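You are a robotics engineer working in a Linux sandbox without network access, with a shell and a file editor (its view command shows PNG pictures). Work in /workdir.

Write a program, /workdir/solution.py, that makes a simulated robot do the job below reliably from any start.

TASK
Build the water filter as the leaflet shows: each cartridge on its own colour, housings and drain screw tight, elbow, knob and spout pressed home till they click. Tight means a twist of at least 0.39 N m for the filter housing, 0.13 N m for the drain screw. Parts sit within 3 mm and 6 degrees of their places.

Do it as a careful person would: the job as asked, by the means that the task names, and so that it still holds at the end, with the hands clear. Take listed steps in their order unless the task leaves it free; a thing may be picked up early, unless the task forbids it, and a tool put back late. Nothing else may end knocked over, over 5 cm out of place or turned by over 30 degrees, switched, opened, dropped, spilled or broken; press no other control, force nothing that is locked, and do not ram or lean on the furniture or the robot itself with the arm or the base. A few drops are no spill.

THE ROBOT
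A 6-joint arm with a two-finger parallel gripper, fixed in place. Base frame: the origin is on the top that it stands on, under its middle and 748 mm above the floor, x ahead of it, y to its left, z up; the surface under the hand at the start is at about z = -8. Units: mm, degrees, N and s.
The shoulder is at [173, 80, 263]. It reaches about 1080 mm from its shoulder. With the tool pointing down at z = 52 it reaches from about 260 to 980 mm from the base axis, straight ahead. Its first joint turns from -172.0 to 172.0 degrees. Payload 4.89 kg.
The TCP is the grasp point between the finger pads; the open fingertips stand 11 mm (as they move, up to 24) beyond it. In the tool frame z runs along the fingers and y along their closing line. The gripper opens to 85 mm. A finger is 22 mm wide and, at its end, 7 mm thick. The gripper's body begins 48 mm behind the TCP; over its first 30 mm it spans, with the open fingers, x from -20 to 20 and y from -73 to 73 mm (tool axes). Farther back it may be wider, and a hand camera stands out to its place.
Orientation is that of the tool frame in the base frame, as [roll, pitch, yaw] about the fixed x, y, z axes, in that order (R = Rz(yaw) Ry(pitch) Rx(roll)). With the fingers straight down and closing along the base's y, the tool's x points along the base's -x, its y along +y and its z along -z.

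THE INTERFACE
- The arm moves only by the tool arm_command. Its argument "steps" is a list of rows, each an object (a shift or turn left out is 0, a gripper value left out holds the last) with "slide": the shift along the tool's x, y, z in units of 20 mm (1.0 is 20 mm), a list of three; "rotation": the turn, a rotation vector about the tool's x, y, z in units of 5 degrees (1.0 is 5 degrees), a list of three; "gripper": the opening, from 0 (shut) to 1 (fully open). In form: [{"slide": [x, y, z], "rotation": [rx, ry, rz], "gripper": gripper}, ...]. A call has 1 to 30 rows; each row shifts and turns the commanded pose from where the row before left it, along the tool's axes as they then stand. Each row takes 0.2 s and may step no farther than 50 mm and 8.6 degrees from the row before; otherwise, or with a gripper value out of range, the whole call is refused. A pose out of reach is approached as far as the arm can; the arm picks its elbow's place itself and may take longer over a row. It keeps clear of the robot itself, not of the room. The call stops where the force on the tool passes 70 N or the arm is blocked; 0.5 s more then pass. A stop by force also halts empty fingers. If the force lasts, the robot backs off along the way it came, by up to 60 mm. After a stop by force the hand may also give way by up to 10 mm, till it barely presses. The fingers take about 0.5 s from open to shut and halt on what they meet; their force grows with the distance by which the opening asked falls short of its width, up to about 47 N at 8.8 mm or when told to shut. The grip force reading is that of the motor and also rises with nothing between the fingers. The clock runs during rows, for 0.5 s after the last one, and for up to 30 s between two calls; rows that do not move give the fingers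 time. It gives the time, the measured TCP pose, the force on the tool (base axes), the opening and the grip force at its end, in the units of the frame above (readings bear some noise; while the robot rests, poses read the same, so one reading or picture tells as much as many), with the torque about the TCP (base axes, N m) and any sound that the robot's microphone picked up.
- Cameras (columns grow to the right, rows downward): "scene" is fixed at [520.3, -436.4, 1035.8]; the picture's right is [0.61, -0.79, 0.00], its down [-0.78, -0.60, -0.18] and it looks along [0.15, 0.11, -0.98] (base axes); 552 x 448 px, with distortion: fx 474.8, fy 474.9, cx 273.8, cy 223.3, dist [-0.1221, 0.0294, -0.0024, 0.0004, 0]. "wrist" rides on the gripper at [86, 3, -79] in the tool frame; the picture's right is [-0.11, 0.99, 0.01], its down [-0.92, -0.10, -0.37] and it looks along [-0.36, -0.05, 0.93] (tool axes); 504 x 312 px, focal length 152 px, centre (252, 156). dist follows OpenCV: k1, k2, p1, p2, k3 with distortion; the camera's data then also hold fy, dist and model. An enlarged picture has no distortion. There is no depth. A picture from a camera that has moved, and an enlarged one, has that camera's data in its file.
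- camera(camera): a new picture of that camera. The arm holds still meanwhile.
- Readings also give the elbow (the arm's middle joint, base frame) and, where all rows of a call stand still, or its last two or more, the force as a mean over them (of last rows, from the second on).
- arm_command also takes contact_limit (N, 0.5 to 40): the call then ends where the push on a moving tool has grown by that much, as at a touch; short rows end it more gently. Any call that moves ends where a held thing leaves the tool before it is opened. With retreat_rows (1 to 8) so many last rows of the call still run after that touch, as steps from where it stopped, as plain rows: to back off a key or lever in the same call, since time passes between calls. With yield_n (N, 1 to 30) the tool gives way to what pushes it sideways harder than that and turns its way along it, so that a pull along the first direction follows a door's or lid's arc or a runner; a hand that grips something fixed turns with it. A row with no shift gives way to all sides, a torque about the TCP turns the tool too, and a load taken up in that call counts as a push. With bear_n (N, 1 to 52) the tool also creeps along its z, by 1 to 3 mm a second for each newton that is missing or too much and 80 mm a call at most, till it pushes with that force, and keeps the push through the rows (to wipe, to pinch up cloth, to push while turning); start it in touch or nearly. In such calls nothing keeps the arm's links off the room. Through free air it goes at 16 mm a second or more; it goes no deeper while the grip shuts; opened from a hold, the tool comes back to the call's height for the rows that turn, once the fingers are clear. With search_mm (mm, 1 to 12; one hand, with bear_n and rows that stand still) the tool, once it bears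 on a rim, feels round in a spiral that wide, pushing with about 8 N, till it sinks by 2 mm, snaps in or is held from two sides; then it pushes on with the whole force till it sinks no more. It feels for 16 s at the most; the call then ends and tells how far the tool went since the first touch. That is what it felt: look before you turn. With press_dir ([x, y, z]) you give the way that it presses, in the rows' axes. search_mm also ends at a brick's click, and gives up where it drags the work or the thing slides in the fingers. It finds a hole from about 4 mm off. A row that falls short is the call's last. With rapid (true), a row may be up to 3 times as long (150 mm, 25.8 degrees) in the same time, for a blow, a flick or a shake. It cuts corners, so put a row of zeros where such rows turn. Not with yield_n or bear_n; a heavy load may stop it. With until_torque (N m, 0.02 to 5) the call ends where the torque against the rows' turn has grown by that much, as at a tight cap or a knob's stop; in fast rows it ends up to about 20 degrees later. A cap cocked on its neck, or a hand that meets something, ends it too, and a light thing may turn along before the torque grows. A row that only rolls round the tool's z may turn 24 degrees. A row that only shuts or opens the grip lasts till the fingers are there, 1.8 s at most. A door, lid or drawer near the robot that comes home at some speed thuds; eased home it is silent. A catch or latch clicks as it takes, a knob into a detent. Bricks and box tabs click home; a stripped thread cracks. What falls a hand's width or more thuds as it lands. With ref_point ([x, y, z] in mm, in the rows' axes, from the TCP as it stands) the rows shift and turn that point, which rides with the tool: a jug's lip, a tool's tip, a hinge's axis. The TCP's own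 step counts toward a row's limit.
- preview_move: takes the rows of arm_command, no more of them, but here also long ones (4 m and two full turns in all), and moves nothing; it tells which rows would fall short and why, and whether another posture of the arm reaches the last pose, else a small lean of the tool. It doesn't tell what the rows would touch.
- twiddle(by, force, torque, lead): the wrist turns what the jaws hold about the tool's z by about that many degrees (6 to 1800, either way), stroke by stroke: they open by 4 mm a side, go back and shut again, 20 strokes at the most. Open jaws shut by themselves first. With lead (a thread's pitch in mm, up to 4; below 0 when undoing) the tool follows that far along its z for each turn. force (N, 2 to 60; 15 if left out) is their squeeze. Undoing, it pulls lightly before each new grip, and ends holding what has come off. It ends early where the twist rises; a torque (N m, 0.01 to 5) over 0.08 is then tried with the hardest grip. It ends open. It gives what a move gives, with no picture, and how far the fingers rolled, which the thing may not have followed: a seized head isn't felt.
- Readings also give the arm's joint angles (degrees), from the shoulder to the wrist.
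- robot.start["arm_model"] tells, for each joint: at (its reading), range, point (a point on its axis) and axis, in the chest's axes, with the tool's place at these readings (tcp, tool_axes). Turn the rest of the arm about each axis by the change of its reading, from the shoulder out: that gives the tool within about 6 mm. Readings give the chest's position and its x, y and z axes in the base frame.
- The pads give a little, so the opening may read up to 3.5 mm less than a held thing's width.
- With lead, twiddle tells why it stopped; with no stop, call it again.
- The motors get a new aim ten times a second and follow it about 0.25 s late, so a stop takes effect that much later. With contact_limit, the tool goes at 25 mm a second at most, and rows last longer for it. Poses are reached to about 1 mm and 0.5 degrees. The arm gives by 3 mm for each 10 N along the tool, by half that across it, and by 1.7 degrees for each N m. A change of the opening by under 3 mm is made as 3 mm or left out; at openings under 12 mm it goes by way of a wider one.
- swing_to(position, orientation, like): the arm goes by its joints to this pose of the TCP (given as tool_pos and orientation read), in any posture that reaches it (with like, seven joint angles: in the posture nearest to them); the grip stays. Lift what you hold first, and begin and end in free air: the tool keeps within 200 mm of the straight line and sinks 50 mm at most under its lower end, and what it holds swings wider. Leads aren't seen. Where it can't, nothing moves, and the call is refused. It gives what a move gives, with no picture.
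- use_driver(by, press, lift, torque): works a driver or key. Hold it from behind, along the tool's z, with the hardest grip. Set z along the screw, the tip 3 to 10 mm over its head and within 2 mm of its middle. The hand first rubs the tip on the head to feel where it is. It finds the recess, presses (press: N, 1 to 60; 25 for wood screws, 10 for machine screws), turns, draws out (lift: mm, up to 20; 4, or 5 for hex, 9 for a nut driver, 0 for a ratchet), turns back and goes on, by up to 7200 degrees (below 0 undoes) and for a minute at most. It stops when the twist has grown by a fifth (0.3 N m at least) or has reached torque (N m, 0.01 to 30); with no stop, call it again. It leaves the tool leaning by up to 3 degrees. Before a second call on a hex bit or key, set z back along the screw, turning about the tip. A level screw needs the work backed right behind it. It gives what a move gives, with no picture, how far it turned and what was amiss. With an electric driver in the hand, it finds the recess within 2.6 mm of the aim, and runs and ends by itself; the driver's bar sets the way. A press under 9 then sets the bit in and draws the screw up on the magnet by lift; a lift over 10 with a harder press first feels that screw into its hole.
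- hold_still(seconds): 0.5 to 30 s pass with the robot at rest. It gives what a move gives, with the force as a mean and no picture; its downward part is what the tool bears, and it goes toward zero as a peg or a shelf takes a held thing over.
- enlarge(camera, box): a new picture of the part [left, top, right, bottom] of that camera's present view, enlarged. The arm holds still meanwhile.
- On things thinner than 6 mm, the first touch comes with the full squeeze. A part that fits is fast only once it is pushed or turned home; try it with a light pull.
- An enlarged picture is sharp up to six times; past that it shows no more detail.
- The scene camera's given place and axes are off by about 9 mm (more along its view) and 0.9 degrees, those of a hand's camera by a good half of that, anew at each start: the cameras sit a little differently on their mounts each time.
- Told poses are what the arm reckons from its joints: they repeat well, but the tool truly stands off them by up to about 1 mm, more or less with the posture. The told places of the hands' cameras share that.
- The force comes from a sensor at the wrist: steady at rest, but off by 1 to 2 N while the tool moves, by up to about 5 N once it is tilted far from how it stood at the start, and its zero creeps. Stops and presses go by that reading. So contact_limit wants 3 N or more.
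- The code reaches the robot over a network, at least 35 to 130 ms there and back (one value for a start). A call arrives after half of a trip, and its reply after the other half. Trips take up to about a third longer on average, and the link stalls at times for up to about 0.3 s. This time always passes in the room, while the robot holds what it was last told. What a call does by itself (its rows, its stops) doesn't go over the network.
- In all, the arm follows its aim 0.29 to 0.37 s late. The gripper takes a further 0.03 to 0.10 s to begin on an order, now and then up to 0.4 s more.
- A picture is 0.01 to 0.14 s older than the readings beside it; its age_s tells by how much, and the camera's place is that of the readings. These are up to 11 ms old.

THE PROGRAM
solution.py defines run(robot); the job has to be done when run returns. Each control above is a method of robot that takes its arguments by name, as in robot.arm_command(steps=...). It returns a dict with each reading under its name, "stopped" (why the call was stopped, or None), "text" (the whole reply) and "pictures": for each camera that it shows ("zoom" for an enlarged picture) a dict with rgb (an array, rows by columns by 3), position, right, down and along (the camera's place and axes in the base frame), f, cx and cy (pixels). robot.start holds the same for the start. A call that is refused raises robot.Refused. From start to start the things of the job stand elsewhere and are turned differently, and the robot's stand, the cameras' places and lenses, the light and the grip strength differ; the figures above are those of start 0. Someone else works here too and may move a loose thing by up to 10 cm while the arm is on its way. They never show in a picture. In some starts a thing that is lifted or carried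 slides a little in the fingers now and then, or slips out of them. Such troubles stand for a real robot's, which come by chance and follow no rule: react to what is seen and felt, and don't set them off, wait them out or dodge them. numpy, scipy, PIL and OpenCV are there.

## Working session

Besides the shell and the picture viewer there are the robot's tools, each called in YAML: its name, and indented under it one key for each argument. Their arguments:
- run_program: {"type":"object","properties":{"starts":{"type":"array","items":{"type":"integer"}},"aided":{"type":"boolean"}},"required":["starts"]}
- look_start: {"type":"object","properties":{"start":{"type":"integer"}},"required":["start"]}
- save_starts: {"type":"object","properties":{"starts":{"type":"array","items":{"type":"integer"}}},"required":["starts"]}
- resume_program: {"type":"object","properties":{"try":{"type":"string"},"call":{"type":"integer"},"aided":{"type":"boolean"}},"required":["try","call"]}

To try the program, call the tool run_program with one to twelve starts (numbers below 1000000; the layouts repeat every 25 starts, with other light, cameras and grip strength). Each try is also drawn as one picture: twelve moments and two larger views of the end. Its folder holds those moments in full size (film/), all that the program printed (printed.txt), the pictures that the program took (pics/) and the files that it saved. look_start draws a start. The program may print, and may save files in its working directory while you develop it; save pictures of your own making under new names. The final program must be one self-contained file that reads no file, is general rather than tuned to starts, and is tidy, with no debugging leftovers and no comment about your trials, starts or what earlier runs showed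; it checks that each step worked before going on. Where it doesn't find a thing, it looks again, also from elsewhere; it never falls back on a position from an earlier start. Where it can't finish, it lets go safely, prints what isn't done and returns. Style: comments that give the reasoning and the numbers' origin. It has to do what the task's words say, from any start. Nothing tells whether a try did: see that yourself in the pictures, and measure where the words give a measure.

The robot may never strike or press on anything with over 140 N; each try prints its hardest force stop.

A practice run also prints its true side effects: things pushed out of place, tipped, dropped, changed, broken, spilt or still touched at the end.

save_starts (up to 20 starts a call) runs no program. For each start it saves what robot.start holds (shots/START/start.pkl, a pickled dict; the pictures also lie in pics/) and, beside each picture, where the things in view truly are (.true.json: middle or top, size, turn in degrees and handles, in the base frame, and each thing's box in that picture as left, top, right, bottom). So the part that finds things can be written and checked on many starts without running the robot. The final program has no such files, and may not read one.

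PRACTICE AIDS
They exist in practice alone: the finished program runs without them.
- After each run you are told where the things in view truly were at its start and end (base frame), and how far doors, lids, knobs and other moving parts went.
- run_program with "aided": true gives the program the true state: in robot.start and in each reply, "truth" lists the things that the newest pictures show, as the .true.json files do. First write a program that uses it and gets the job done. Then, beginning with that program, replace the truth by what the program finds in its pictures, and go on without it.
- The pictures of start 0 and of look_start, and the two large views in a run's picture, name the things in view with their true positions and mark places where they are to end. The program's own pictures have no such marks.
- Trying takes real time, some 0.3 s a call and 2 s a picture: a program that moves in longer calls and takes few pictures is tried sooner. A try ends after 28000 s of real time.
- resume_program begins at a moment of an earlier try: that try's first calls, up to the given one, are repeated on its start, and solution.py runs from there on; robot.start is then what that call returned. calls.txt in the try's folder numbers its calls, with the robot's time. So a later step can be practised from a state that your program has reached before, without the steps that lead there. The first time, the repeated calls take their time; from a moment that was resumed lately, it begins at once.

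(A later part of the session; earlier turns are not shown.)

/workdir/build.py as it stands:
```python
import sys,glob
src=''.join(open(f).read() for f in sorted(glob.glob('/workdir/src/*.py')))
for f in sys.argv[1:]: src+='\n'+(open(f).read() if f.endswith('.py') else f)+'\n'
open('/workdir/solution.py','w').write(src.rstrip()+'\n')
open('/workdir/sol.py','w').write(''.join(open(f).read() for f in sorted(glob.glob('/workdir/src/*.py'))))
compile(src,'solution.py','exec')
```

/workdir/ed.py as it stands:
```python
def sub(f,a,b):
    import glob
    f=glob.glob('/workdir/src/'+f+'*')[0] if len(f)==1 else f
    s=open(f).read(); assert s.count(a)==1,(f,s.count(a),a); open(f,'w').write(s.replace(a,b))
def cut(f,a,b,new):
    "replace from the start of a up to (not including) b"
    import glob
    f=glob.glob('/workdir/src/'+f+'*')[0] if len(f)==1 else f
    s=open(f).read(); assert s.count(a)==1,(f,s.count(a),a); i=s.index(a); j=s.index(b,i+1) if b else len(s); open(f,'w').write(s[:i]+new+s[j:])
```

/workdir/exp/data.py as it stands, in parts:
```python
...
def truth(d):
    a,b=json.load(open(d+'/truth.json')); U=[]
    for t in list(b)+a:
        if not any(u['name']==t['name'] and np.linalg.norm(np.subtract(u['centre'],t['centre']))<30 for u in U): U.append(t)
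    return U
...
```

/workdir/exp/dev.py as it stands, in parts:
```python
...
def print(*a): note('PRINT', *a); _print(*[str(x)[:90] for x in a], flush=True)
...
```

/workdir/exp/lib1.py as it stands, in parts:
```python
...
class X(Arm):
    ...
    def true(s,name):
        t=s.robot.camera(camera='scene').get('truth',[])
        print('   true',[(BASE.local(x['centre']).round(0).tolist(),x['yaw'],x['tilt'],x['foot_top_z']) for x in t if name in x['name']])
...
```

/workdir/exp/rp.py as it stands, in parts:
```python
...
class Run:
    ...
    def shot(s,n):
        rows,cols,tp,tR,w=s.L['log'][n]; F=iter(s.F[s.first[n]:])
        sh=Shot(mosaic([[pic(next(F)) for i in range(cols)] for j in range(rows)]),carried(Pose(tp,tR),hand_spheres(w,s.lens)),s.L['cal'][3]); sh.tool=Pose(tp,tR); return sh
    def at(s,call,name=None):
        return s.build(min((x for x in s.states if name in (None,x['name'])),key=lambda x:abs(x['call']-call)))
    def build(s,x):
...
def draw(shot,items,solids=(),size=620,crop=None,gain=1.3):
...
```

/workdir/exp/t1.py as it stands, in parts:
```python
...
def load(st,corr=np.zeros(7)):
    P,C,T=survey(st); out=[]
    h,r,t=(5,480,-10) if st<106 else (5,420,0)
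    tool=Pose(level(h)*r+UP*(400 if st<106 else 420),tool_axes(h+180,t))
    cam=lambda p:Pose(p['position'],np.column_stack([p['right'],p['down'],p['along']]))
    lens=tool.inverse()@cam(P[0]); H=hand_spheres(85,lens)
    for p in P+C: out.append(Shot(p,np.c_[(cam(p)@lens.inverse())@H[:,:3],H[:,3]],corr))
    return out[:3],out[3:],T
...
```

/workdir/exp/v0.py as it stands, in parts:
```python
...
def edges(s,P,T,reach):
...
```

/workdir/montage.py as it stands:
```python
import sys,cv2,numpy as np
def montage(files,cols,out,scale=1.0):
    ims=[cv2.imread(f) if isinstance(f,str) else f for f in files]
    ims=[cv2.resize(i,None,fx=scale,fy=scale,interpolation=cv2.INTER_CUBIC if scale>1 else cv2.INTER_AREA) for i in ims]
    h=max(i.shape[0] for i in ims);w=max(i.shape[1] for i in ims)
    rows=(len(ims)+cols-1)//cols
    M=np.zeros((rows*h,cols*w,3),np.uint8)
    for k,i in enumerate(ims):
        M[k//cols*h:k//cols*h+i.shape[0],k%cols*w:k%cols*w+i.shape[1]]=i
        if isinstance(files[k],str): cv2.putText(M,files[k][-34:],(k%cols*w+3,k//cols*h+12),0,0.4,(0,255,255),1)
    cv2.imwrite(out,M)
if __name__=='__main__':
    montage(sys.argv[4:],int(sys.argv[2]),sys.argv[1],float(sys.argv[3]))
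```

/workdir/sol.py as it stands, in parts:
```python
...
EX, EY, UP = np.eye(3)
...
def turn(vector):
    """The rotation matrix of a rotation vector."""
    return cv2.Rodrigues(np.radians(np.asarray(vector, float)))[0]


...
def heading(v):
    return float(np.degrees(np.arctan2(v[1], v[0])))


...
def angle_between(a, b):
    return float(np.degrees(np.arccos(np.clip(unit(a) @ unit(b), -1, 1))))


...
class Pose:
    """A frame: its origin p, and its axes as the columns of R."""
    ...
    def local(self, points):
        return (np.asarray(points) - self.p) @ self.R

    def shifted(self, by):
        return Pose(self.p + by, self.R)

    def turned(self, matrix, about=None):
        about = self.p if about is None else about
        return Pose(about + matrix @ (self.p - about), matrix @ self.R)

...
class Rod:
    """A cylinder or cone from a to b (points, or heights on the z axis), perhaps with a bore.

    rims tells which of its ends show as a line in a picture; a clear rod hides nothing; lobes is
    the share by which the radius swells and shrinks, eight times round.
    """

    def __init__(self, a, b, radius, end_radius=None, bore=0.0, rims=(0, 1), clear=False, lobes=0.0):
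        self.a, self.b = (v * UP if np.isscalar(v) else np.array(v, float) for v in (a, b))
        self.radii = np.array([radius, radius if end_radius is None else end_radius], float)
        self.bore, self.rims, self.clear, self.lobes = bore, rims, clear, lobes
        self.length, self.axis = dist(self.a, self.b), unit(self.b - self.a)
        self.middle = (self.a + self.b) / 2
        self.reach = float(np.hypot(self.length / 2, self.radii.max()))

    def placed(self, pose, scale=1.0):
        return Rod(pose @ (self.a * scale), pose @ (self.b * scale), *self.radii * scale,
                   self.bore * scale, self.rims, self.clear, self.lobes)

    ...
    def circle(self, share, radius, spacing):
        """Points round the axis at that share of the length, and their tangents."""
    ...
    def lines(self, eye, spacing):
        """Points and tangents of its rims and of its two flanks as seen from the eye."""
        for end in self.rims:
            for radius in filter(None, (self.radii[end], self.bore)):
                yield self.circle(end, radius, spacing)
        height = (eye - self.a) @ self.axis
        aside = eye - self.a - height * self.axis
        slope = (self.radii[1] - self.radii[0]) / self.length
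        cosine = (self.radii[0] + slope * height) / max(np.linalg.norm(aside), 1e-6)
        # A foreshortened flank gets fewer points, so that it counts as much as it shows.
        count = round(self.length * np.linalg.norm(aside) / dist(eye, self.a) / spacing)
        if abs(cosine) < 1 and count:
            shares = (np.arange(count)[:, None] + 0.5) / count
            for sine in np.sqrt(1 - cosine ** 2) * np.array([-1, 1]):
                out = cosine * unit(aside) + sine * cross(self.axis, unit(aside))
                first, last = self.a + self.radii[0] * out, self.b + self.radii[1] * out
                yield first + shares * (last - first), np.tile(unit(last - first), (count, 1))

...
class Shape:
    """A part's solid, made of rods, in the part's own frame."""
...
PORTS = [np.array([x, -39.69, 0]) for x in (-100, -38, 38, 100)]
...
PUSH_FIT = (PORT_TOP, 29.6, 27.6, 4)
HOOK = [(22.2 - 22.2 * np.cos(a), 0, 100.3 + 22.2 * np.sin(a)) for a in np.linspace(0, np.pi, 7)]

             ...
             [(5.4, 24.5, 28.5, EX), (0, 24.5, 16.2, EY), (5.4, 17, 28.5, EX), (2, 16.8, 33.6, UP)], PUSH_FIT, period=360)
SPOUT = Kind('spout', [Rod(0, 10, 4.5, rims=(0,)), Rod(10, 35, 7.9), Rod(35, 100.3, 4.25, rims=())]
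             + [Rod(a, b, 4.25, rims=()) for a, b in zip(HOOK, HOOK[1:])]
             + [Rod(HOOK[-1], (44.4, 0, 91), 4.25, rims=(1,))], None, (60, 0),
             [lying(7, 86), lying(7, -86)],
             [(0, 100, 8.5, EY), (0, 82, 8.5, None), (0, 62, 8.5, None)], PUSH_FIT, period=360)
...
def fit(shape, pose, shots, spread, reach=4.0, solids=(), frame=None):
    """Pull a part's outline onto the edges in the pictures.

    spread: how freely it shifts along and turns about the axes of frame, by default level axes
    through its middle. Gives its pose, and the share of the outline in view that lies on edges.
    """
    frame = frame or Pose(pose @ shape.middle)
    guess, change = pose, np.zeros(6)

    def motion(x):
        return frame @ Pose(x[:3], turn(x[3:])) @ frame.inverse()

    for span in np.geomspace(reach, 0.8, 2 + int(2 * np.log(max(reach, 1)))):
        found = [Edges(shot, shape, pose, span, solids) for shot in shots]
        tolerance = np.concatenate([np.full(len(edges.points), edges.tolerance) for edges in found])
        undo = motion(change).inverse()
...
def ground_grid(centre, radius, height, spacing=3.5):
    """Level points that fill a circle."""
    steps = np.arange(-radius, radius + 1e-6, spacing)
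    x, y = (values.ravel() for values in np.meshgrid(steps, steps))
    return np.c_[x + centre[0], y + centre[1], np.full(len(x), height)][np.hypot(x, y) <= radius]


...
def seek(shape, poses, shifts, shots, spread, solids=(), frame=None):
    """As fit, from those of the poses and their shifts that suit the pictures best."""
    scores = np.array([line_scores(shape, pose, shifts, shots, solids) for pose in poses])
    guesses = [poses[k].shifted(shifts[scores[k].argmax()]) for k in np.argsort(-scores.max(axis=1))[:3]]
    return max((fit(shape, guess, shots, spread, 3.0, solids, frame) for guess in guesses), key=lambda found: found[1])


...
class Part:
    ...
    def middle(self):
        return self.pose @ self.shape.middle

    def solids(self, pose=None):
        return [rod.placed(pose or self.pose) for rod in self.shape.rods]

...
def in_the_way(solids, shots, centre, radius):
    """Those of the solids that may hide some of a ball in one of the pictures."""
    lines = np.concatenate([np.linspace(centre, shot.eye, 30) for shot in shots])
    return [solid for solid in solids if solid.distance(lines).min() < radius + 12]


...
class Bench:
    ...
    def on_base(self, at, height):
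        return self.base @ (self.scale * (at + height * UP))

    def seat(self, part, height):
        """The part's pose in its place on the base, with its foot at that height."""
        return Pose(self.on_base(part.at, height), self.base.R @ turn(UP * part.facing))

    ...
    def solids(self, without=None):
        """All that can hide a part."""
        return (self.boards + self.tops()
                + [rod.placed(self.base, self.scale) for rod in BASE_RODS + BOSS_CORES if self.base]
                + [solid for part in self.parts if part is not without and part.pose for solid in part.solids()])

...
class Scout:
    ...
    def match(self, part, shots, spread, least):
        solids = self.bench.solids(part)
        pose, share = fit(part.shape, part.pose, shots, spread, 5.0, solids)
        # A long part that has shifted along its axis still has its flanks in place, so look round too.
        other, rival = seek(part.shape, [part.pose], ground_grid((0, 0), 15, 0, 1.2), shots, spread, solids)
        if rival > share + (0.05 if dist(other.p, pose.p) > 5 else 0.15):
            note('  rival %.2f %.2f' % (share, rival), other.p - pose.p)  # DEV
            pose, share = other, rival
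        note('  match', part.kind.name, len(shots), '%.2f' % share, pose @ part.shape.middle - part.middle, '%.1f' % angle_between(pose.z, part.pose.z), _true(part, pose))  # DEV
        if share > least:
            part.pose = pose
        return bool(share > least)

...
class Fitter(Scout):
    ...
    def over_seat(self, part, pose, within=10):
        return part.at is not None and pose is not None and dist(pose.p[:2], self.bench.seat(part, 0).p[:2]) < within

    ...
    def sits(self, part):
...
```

```bash
cd /workdir && python3 - <<'E'
from ed import *
# A domed rods
sub('a','''    rims tells which of its ends show as a line in a picture; a clear rod hides nothing; lobes is
    the share by which the radius swells and shrinks, eight times round.
    """

    def __init__(self, a, b, radius, end_radius=None, bore=0.0, rims=(0, 1), clear=False, lobes=0.0):''','''    rims tells which of its ends show as a line in a picture; a clear rod hides nothing; lobes is
    the share by which the radius swells and shrinks, eight times round; a domed rod is round at b.
    """

    def __init__(self, a, b, radius, end_radius=None, bore=0.0, rims=(0, 1), clear=False, lobes=0.0, domed=False):''')
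sub('a','''self.bore, self.rims, self.clear, self.lobes = bore, rims, clear, lobes''','''self.bore, self.rims, self.clear, self.lobes, self.domed = bore, rims, clear, lobes, domed''')
sub('a','''self.bore * scale, self.rims, self.clear, self.lobes)''','''self.bore * scale, self.rims, self.clear, self.lobes, self.domed)''')
sub('a','''        height = (eye - self.a) @ self.axis
''','''        if self.domed:
            yield Rod(self.b, eye, 0).circle(0, self.radii[1], spacing)
        height = (eye - self.a) @ self.axis
''')
sub('c','''[Rod(a, b, 4.25, rims=()) for''','''[Rod(a, b, 4.25, rims=(), domed=True) for''')
# B
sub('d','''by default level axes
    through its middle. Gives its pose, and the share of the outline in view that lies on edges.
    """
    frame = frame or Pose(pose @ shape.middle)''','''by default level axes
    through its foot if it stands, else through its middle. Gives its pose, and the share of the
    outline in view that lies on edges.
    """
    frame = frame or Pose(pose.p if pose.z[2] > 0.9 else pose @ shape.middle)''')
# C
sub('h','''        # A long part that has shifted along its axis still has its flanks in place, so look round too.
        other, rival = seek(part.shape, [part.pose], ground_grid((0, 0), 15, 0, 1.2), shots, spread, solids)
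''','''        # A part that has shifted along its axis or turned about it still has its flanks in place, so look round too.
        yaws = range(-20, 21, 4) if part.kind is SPOUT and part.pose.z[2] > 0.9 else [0]
        other, rival = seek(part.shape, [part.pose.turned(turn(UP * yaw)) for yaw in yaws],
                            ground_grid((0, 0), 2.4 if part.seated else 15, 0, 1.2), shots, spread, solids)
''')
E
python3 build.py exp/dev.py; cat > exp/q2.py <<'E'
from rp import *
for st in sys.argv[1:]:
    R=Run('022_start'+st); print('==',st)
    c0=[x['call'] for x in R.states if x['name']=='install' and x['parts'][x['args'][0][1]][0]=='spout'][0]
    for x in R.states:
        if x['call']<c0 or x['name'] not in('match','sight_hold') or x['call']>c0+145: continue
        f,args,_=R.build(x); b=f.bench; print(x['call'],end=' ')
        part=b.held or args[0]
        getattr(f,x['name'])(*args)
        if x['name']=='match' and f.over_seat(part,part.pose,30): f.sits(part)
E
export OMP_NUM_THREADS=1 OPENBLAS_NUM_THREADS=1; python3 exp/q2.py 203 210 211 212 213 214 217
```

```text
== 203
667   match knob 1 0.79 [-0.2 -0.2 -0.2] 0.1 
  sits [-0.   0.3 -0.2] lean 0.1 yaw 0.0
669   match spout 1 0.60 [ 0.4 -0.  -0.1] 0.1 
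675   match spout 1 0.63 [ 0.2 -0.9 -0.3] 0.7 
677   in hand 0.42 0.52 aside 2.0 [ 0.4 -0.2 -2.5] [ 0.2 -0.4  0. ]  
688   match spout 1 0.62 [1.5 1.5 0.2] 1.6 
  sits [2.1 0.4 0.2] lean 1.6 yaw -0.1
696   match spout 1 0.61 [ 2.   0.7 -0.6] 1.3 
  sits [ 2.  -0.6 -0.6] lean 1.3 yaw -1.0
705   match spout 1 0.50 [ 1.6  2.  -1.2] 1.8 
  sits [ 2.5  0.6 -1.2] lean 1.8 yaw 3.8
== 210
631   match knob 1 0.78 [ 0.4  0.2 -0. ] 0.4 
  sits [ 0.3  0.3 -0. ] lean 0.4 yaw 0.0
633   match spout 1 0.72 [ 0.1 -0.4 -0. ] 0.0 
638   match spout 1 0.60 [ 0.4  0.1 -0. ] 0.6 
640   in hand 0.56 0.60 aside 2.5 [ 0.6  0.4 -3. ] [-0.  -0.4 -1.3]  
651   match spout 1 0.75 [-1.1 -2.5 -1.7] 2.2 
  sits [ 2.7  0.  -1.7] lean 2.2 yaw 0.2
658   match spout 1 0.56 [-0.8 -2.  -0.9] 2.4 
  sits [ 2.2  0.1 -0.9] lean 2.4 yaw 0.4
665   match spout 1 0.72 [-2.4 -0.4 -1.9] 1.2 
  sits [ 1.3 -1.9 -1.9] lean 1.2 yaw -4.5
== 211
907   match knob 1 0.71 [ 0.1  0.1 -0.3] 0.4 
  sits [-0.   0.1 -0.3] lean 0.4 yaw 0.0
909   match spout 1 0.58 [-0.3  0.6 -0. ] 0.1 
915   match spout 1 0.79 [ 1.5  0.  -0.5] 1.1 
925   match spout 2 0.67 [1.3 2.  0.3] 0.8 
927   match spout 1 0.82 [-0.2 -0.2 -0. ] 0.1 
932   match spout 1 0.60 [-1.1  0.1 -0.4] 0.6 
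935   in hand 0.43 0.65 aside 11.7 [-5.9 -0.4  0.8] [ 0.7 -5.6 -1.6]  
950   in hand 0.38 0.61 aside 30.3 [10.5 -1.2  0.7] [ 1.1 15.4 -0. ]  
954   in hand 0.56 0.47 aside 4.6 [-1.  -0.1 -0.9] [ 0.  -2.4 -0. ]  
969   in hand 0.59 0.49 aside 4.1 [-1.1 -0.1 -0.4] [-0.1 -2.2  0.2]  
988   match spout 1 0.36 [1.1 0.5 4.4] 1.0 
  sits [-0.   0.1  0. ] lean 0.0 yaw 0.2
994   match spout 2 0.29 [ 0.1 -1.5 -3. ] 0.9 
  sits [-0.  1.  0.] lean 0.0 yaw 2.3
1008   match spout 2 0.49 [ 0.3 -0.3 -1.2] 1.1 
1012   match spout 1 0.46 [ 0.4  1.5 -0.1] 0.4 
1018   match spout 1 0.63 [ 0.6  0.3 -0.2] 0.3 
1020   in hand 0.65 0.67 aside 1.1 [ 0.4 -0.2 -0.8] [ 0.3 -0.7  0.2]  
1031   match spout 1 0.49 [ 0.3 -2.5 -0.5] 0.8 
  sits [ 1.3  2.1 -0.5] lean 0.8 yaw 4.5
1039   rival 0.27 0.47 [-0.7 -1.5 -0. ]
  match spout 1 0.47 [ 1.5 -2.8  0.2] 1.1 
  sits [0.5 2.6 0.2] lean 1.1 yaw 7.5
1044   rival 0.33 0.65 [-2.  -0.5 -8.3]
  match spout 1 0.65 [ 0.4 -2.8 -9.5] 0.3 
  sits [ 1.4  1.8 -9.5] lean 0.3 yaw 5.7
1050   rival 0.33 0.56 [0.8 1.7 1.8]
  match spout 2 0.56 [-0.3 -2.9 -0.3] 2.9 
  sits [ 2.1  1.5 -0.3] lean 2.9 yaw 3.6
== 212
695   match knob 1 0.77 [ 0.2  0.2 -0.2] 0.1 
  sits [ 0.   0.3 -0.2] lean 0.1 yaw 0.0
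697   match spout 1 0.67 [ 0.5 -0.4 -0. ] 0.1 
702   match spout 1 0.55 [ 0.6 -0.3 -0.5] 1.2 
705   in hand 0.47 0.60 aside 2.4 [ 0.3  0.2 -2.1] [-0.1  1.5 -1.4]  
715   match spout 1 0.72 [-1.2 -2.1 -1. ] 2.1 
  sits [ 2.4  0.5 -1. ] lean 2.1 yaw -0.0
723   match spout 1 0.55 [ 1.4  0.1 -0.2] 1.1 
  sits [-1.   0.9 -0.2] lean 1.1 yaw 2.9
729   match spout 1 0.65 [ 0.3 -0.2 -1.7] 0.3 
  sits [-0.1  0.3 -1.7] lean 0.3 yaw -0.7
== 213
655   match knob 1 0.75 [0.5 0.5 0.4] 0.3 
  sits [0.2 0.6 0.4] lean 0.3 yaw 0.0
657   match spout 1 0.61 [ 0.8 -0.2 -0.1] 0.1 
663   match spout 1 0.55 [ 0.4 -0.6  0. ] 0.1 
666   in hand 0.56 0.57 aside 0.8 [ 0.1 -0.2  0.5] [ 0.2 -0.4 -0.5]  
677   match spout 1 0.73 [-1.9 -2.3 -1.6] 2.6 
  sits [ 2.9 -0.5 -1.6] lean 2.6 yaw 0.2
686   match spout 1 0.51 [ 1.   0.6 -0.4] 1.6 
  sits [-1.   0.6 -0.4] lean 1.6 yaw 1.8
695   rival 0.57 0.74 [0.2 1.2 0.6]
  match spout 1 0.74 [ 0.6  1.1 -0.6] 0.1 
  sits [-1.2  0.1 -0.6] lean 0.1 yaw 0.0
== 214
681   match knob 1 0.76 [ 0.1  0.2 -0.5] 0.4 
  sits [ 0.   0.2 -0.5] lean 0.4 yaw 0.0
684   match spout 1 0.71 [ 0.1  0.6 -0. ] 0.0 
690   match spout 1 0.69 [ 0.4 -0.7 -0.2] 0.4 
693   in hand 0.60 0.65 aside 0.8 [0.  0.3 0.8] [-0.1  0.3  0.3]  
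705   match spout 1 0.65 [-0.5 -2.6 -0.7] 2.0 
  sits [ 2.4  1.1 -0.7] lean 2.0 yaw 1.6
713   match spout 1 0.45 [-0.1  0.   0.3] 0.7 
  sits [ 0.  -0.2  0.3] lean 0.7 yaw 2.5
721   match spout 1 0.70 [ 0.2  0.4 -4. ] 0.4 
  sits [-0.4 -0.  -4. ] lean 0.4 yaw -0.1
== 217
675   match knob 1 0.81 [ 0.6 -0.1 -0.9] 0.2 
  sits [-0.5 -0.4 -0.9] lean 0.2 yaw 0.0
677   match spout 1 0.73 [ 0.3 -0.2 -0. ] 0.0 
682   match spout 1 0.67 [0.6 0.8 0. ] 0.2 
684   in hand 0.55 0.56 aside 1.0 [ 0.1  0.2 -1. ] [-0.1 -0.4 -0.9]  
694   match spout 1 0.65 [1.5 0.5 0. ] 1.1 
  sits [ 1.5 -0.6  0. ] lean 1.1 yaw -0.3
701   match spout 1 0.65 [ 1.5  1.2 -0.9] 2.3 
  sits [ 2.  -0.2 -0.9] lean 2.3 yaw -0.8
707   match spout 1 0.62 [ 2.5  0.8 -3.3] 2.1 
  sits [ 2.4 -1.1 -3.3] lean 2.1 yaw -1.7
```

```bash
cd /workdir && export OMP_NUM_THREADS=1 OPENBLAS_NUM_THREADS=1 && rm -f tmp/m1.png && cat > exp/q1.py <<'E'
from rp import *
ims=[]
for st,call,name in eval(sys.argv[1]):
    R=Run('022_start%d'%st if st<999 and type(st) is int else st)
    f,args,x=R.at(call,name); b=f.bench
    part=b.held or args[0]; S=args[1] if name=='match' else [R.shot(x['shot'])]
    getattr(f,name)(*args); pose=part.pose
    for sh in S: ims.append(draw(sh,[(part.shape,pose)],b.solids(part),size=480,crop=pose@part.shape.skin))
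montage(ims,4,'tmp/m1.png')
E
python3 exp/q1.py "[(210,633,'match'),(210,638,'match'),(210,640,'sight_hold'),(210,665,'match'),(211,925,'match'),(211,1050,'match'),(203,675,'match'),(203,705,'match'),(211,1031,'match'),(211,1039,'match')]" >/dev/null
```

```text
(no output)
```

View /workdir/tmp/m1.png

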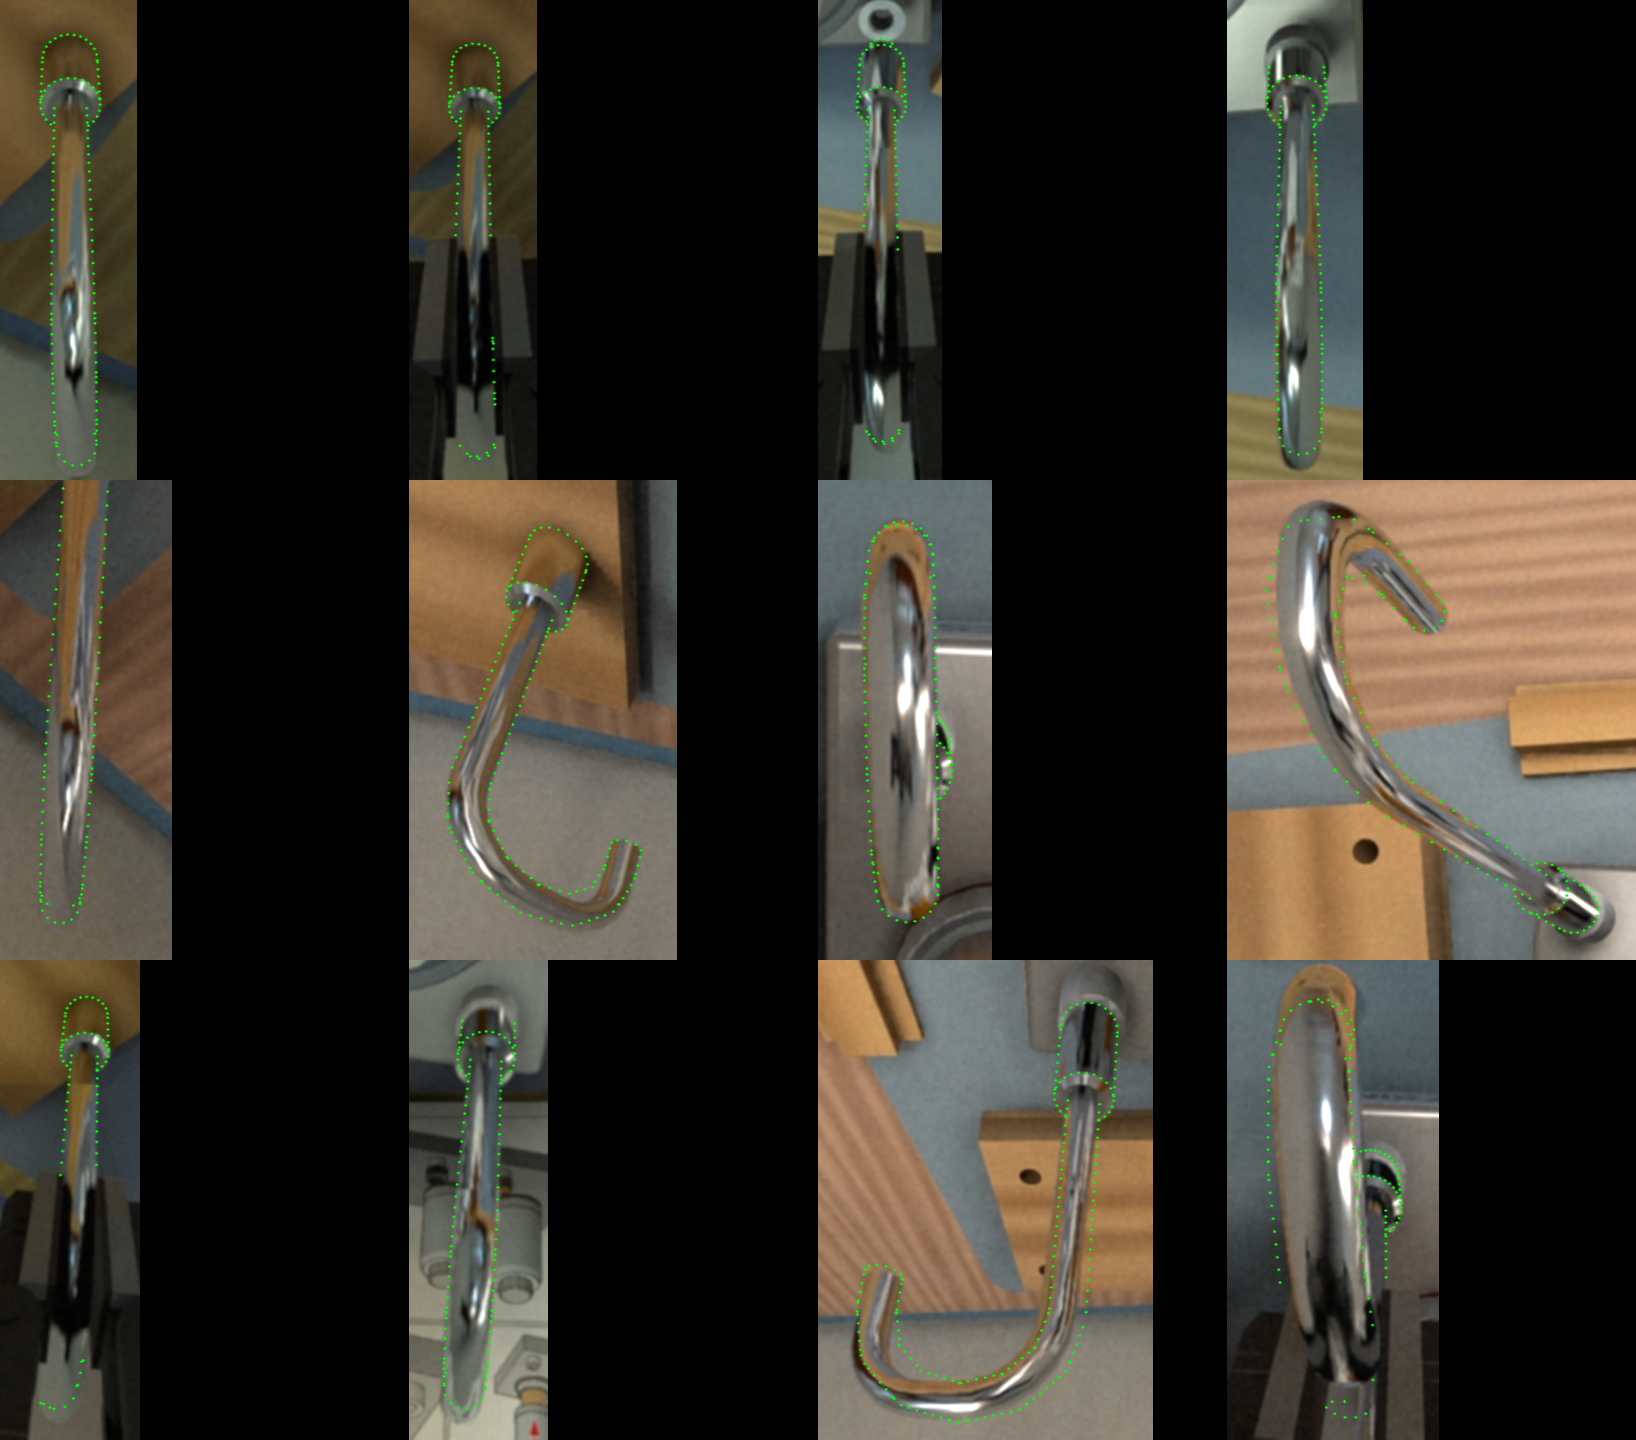

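```bash
cd /workdir && export OMP_NUM_THREADS=1 OPENBLAS_NUM_THREADS=1 && rm -f tmp/m1.png && cat > exp/q3.py <<'E'
from rp import *
from scipy.optimize import minimize
sol.note=lambda *a:0
R=Run('022_start211'); G=[]
for calls in ((925,927),(1050,1044),(1008,1012)):
    S=[]
    for c in calls[::-1]:
        f,args,x=R.at(c,'match'); S+=args[1]
    f.match(*args); p=args[0]; sl=f.bench.solids(p); sl=in_the_way(sl,S,p.middle,90)
    rng=np.random.default_rng(0)
    best=max((fit(p.shape,p.pose.turned(turn(rng.normal(0,1,3)*(2,2,5)),p.middle).shifted(rng.normal(0,1.5,3)),S,(9,9,9,9,9,20),4.0,sl) for _ in range(40)),key=lambda r:r[1])
    G.append([best[0],S,sl]); print(best[1],best[0].p,angle_between(best[0].z,UP),heading(best[0].x)-heading(-f.bench.base.y))
s=f.bench.scale
def shape(v):
    L,Rh,tip,r,ct,cr=v; H=[(Rh-Rh*np.cos(a),0,L+Rh*np.sin(a)) for a in np.linspace(0,np.pi,N+1)]
    return Shape([Rod(0,10,4.5,rims=(0,)),Rod(10,ct,cr),Rod(ct,L,r,rims=())]+[Rod(a,b,r,rims=(),domed=True) for a,b in zip(H,H[1:])]+[Rod(H[-1],(2*Rh,0,tip),r,rims=(1,))],s)
def score(v,keep=False):
    sh=shape(v); out=[]
    for g in G:
        p,q=fit(sh,g[0],g[1],(9,9,9,9,9,20),2.5,g[2]); out.append(q)
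        if keep: g[0]=p
    return np.array(out)
for N in (6,8):
    v=np.array([100.3,22.2,91,4.25,35,7.9]); cur=score(v).sum()
    for it in range(3):
        for k,d in enumerate((1,.4,1,.15,.6,.2)):
            c=[(score(v+np.eye(6)[k]*d*m/(1+it*.5)).sum(),m) for m in (-2,-1,0,1,2)]; v=v+np.eye(6)[k]*d*max(c)[1]/(1+it*.5)
        print(N,v.round(2).tolist(),score(v,True).round(2).tolist(),flush=True)
sh=shape(v); montage([draw(x,[(sh,g[0])],g[2],size=420,crop=g[0]@sh.skin) for g in G for x in g[1]],3,'tmp/m1.png')
for g in G: print(g[0].p,angle_between(g[0].z,UP),heading(g[0].x)-heading(-f.bench.base.y))
print(f.bench.on_base(PORTS[3],29.6))
E
python3 exp/q3.py
```

```text
0.7320426777695093 [1025.  -300.8    2.4] 4.827808335129341 143.77502678199153
0.6799720782014229 [ 792.6 -328.8   30.2] 3.0568394403117094 4.353365518567443
0.49723356469923535 [ 745.5 -344.3   14.1] 91.1347365062275 302.2388407811287
6 [100.3, 22.2, 91.0, 4.25, 35.0, 8.1] [0.72, 0.69, 0.52]
6 [100.3, 22.2, 91.0, 4.25, 35.0, 7.97] [0.72, 0.68, 0.55]
6 [100.3, 22.2, 90.5, 4.25, 35.0, 7.97] [0.72, 0.69, 0.55]
8 [100.3, 22.2, 91.0, 4.25, 35.6, 7.9] [0.73, 0.68, 0.55]
8 [100.3, 22.2, 91.0, 4.25, 35.6, 7.9] [0.73, 0.68, 0.55]
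8 [100.3, 22.2, 90.5, 4.18, 35.0, 8.1] [0.74, 0.68, 0.6]
[1025.1 -300.8    2.4] 4.8134716321688344 143.58111612622938
[ 792.5 -329.3   29.7] 2.9135588773770245 4.008297650781145
[ 745.9 -343.8   13.4] 90.93870281644553 302.0503160676058
[ 791.7 -329.7   30.4]
```

View /workdir/tmp/m1.png

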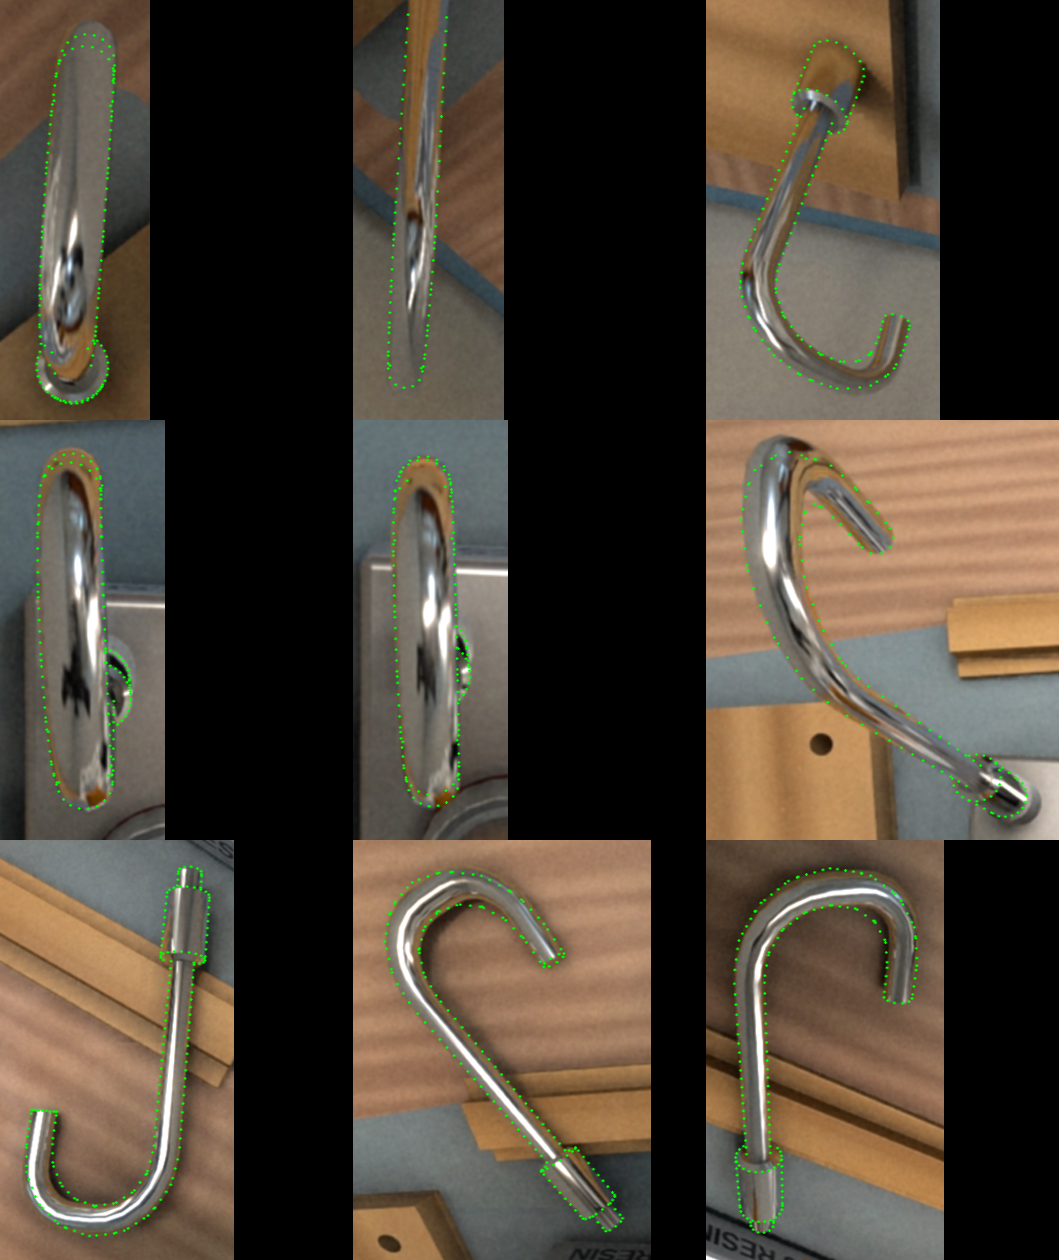

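```bash
cd /workdir && python3 - <<'E'
import json,glob
for f in sorted(glob.glob('shots/*/pics/*scene*.true.json'))[:30]:
    T=json.load(open(f)); T=T if isinstance(T,list) else T.get('things',T)
    s=[t for t in T if 'spout' in t['name']]; b=[t for t in T if t['name']=='filter base']
    if s and b: k=b[0]['size'][0]/240; print(f.split('/')[1],round(k,3),[round(v/k,1) for v in s[0]['size']],end=' | ')
print(s)
E
```

```text
75 1.179 [15.3, 56.0, 127.2] | []
```

```bash
cd /workdir && python3 - <<'E'
import json,glob,os
for d in sorted(glob.glob('shots/*')):
    T=[t for f in glob.glob(d+'/pics/*.true.json') for t in json.load(open(f))]
    s=[t for t in T if 'spout' in t['name']]; b=[t for t in T if t['name']=='filter base']
    if s and b: k=max(b[0]['size'])/240; print(d[6:],round(k,3),[round(v/k,1) for v in s[0]['size']],end=' | ')
for d in sorted(glob.glob('runs/*/truth.json')):
    T=sum(json.load(open(d)),[])
    s=[t for t in T if 'spout' in t['name']]; b=[t for t in T if t['name']=='filter base']
    if s and b: k=max(b[0]['size'])/240; print(d[5:17],round(k,3),[round(v/k,1) for v in s[0]['size']],end=' | ')
E
```

```text
Traceback (most recent call last):
  File "<stdin>", line 4, in <module>
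TypeError: string indices must be integers, not 'str'
```

```bash
cd /workdir && python3 - <<'E'
import json,glob,os
for d in sorted(glob.glob('shots/*')):
    T=[t for f in glob.glob(d+'/pics/*.true.json') for t in json.load(open(f))['things']]
    s=[t for t in T if 'spout' in t['name']]; b=[t for t in T if t['name']=='filter base']
    if s and b: k=max(b[0]['size'])/240; print(d[6:],round(k,3),[round(v/k,1) for v in s[0]['size']],end=' | ')
for d in sorted(glob.glob('runs/*/truth.json')):
    T=sum(json.load(open(d)),[])
    s=[t for t in T if 'spout' in t['name']]; b=[t for t in T if t['name']=='filter base']
    if s and b: k=max(b[0]['size'])/240; print(d[5:17],round(k,3),[round(v/k,1) for v in s[0]['size']],end=' | ')
E
```

```text
75 1.179 [15.3, 56.0, 127.2] | 013_start102 1.188 [15.2, 56.4, 127.2] | 013_start103 1.192 [15.1, 56.2, 127.6] | 013_start105 1.096 [15.5, 56.6, 127.8] | 014_start106 1.183 [15.2, 56.6, 127.6] | 014_start107 1.167 [15.4, 56.6, 126.9] | 014_start109 1.079 [15.8, 56.5, 126.9] | 014_start110 1.05 [15.2, 56.2, 126.7] | 014_start111 1.208 [15.7, 56.3, 127.4] | 014_start112 1.046 [15.3, 56.4, 127.2] | 014_start113 1.137 [15.8, 56.3, 127.5] | 014_start114 1.179 [15.3, 56.8, 127.2] | 014_start115 1.167 [15.4, 56.6, 127.7] | 014_start117 1.046 [15.3, 56.4, 127.2] | 016_start201 1.204 [15.8, 56.5, 127.9] | 
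```

```bash
cd /workdir && export OMP_NUM_THREADS=1 OPENBLAS_NUM_THREADS=1 && python3 - <<'E'
from ed import *
sub('c','''100.3 + 22.2 * np.sin(a)) for a in np.linspace(0, np.pi, 7)]''','''100.9 + 22.2 * np.sin(a)) for a in np.linspace(0, np.pi, 9)]''')
sub('c','Rod(35, 100.3, 4.25','Rod(35, 100.9, 4.25')
E
python3 build.py exp/dev.py; cat > exp/q4.py <<'E'
from rp import *
sol.note=lambda *a:0
for st in sys.argv[1:]:
    R=Run('022_start'+st); print('==',st,[l.split('turn')[1].strip() for l in open(R.d+'/notes.txt') if 'FINAL filter spout' in l][:1])
    c0=[x['call'] for x in R.states if x['name']=='install' and x['parts'][x['args'][0][1]][0]=='spout'][0]
    for x in R.states:
        if x['call']<=c0+8 or x['name'] not in('match','sight_hold') or x['call']>c0+60: continue
        f,args,_=R.build(x); b=f.bench; part=b.held or args[0]; seat=b.seat(part,29.6)
        getattr(f,x['name'])(*args)
        y=seat.R.T@f.arm.pose.y; y=y*np.sign(y[1])
        print(x['call'],'tool yaw %.1f roll %.1f'%(heading(y)-90,np.degrees(y[2])),'x',seat.R.T@f.arm.pose.x,seat.local(f.arm.pose.p),'part yaw %.1f'%heading(seat.R.T@part.pose.x),'lean',np.degrees(seat.R.T@part.pose.z)[:2])
E
python3 exp/q4.py 203 210 212 213 214 217
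```

```text
== 203 ['3 tilt 0']
677 tool yaw 1.1 roll -0.4 x [-1.  -0.  -0.3] [ -4.5  -0.5 161. ] part yaw -0.5 lean [-0.3  0.4]
688 tool yaw 0.9 roll 0.2 x [-1.  -0.  -0.2] [ -3.   -0.9 196.5] part yaw 0.0 lean [1.6 0.5]
696 tool yaw -0.1 roll 0.1 x [-1.   0.  -0.2] [ -2.5  -0.5 133.3] part yaw -1.4 lean [1.4 0.1]
705 tool yaw 1.2 roll 0.1 x [-1.  -0.  -0.2] [ -6.4   0.1 194.8] part yaw 3.7 lean [ 2.1 -0.2]
== 210 ['-4 tilt 0']
640 tool yaw -0.6 roll -0.8 x [-1.   0.  -0.2] [ -3.7   1.1 149.2] part yaw 1.2 lean [-0.7  0.4]
651 tool yaw -0.6 roll -0.3 x [-1.   0.  -0.2] [ -3.9   0.8 179.3] part yaw 0.2 lean [ 2.4 -0. ]
658 tool yaw 0.1 roll 0.1 x [-1. -0.  0.] [  0.3   0.2 120.1] part yaw 0.5 lean [ 2.6 -0.2]
665 tool yaw -3.8 roll -0.2 x [-1.   0.1 -0. ] [ -5.7  -0.4 177.3] part yaw -4.4 lean [1.3 0. ]
== 212 ['-1 tilt 0']
705 tool yaw 0.8 roll 0.1 x [-1.  -0.  -0.3] [ -4.2   0.7 148.2] part yaw 1.5 lean [0.8 0.1]
715 tool yaw -0.2 roll -0.1 x [-1.   0.  -0.2] [ -3.3  -0.3 178.8] part yaw -0.0 lean [2.1 0.2]
723 tool yaw -0.2 roll 0.0 x [ 1.  -0.   0.2] [ -2.6   0.  120.4] part yaw 2.8 lean [ 0.6 -1. ]
729 tool yaw -3.0 roll -0.9 x [ 1.  -0.   0.2] [ -7.4   0.7 178. ] part yaw -0.5 lean [0.  0.2]
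== 213 ['-1 tilt 0']
666 tool yaw -0.0 roll -0.5 x [-1.  -0.  -0.3] [ -5.6   0.4 157.8] part yaw 0.1 lean [-0.3  0.1]
677 tool yaw -0.1 roll -0.3 x [-1.   0.  -0.2] [ -4.3   0.6 189.2] part yaw -0.7 lean [ 1.1 -0.3]
686 tool yaw -0.2 roll 0.3 x [ 1.  -0.   0.2] [ -2.3  -0.1 129.1] part yaw 1.6 lean [ 1.  -1.2]
695 tool yaw -0.3 roll -0.5 x [ 1.  -0.   0.2] [ -8.   -1.2 185.6] part yaw -0.6 lean [-0.3  0. ]
== 214 ['0 tilt 0']
690 tool yaw -64.4 roll -0.4 x [ 0.3 -0.7 -0.6] [-156.   233.1  101.7] part yaw 115.6 lean [-1.7  4. ]
693 tool yaw 3.6 roll 0.6 x [-0.7 -0.  -0.7] [ -9.   -1.3 158.2] part yaw 0.4 lean [ 0.  -0.1]
705 tool yaw 3.3 roll 0.4 x [-0.7 -0.  -0.7] [-10.1  -0.9 193.6] part yaw 1.2 lean [2.6 0.3]
713 tool yaw -0.5 roll -0.0 x [ 1.  -0.   0.2] [ -2.   -0.1 132.8] part yaw 2.0 lean [-1.8  0.2]
721 tool yaw -1.7 roll -1.1 x [ 1.  -0.   0.2] [ -8.   -1.2 193.4] part yaw -0.1 lean [-0.5 -0.1]
== 217 ['-1 tilt 0']
684 tool yaw -0.5 roll 0.2 x [-1.   0.  -0.2] [ -3.6  -0.6 147.5] part yaw -0.1 lean [0.1 0.1]
694 tool yaw -0.1 roll 0.5 x [-1.   0.  -0.2] [ -4.4  -1.5 179.1] part yaw -0.3 lean [ 1.1 -0.5]
701 tool yaw -0.1 roll 0.2 x [-1.  0.  0.] [ -0.4  -0.  120.6] part yaw -0.2 lean [ 2.1 -0.4]
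707 tool yaw -0.3 roll -0.1 x [-1.  0. -0.] [ -5.7   0.6 177. ] part yaw -1.7 lean [ 2.5 -0.1]
```

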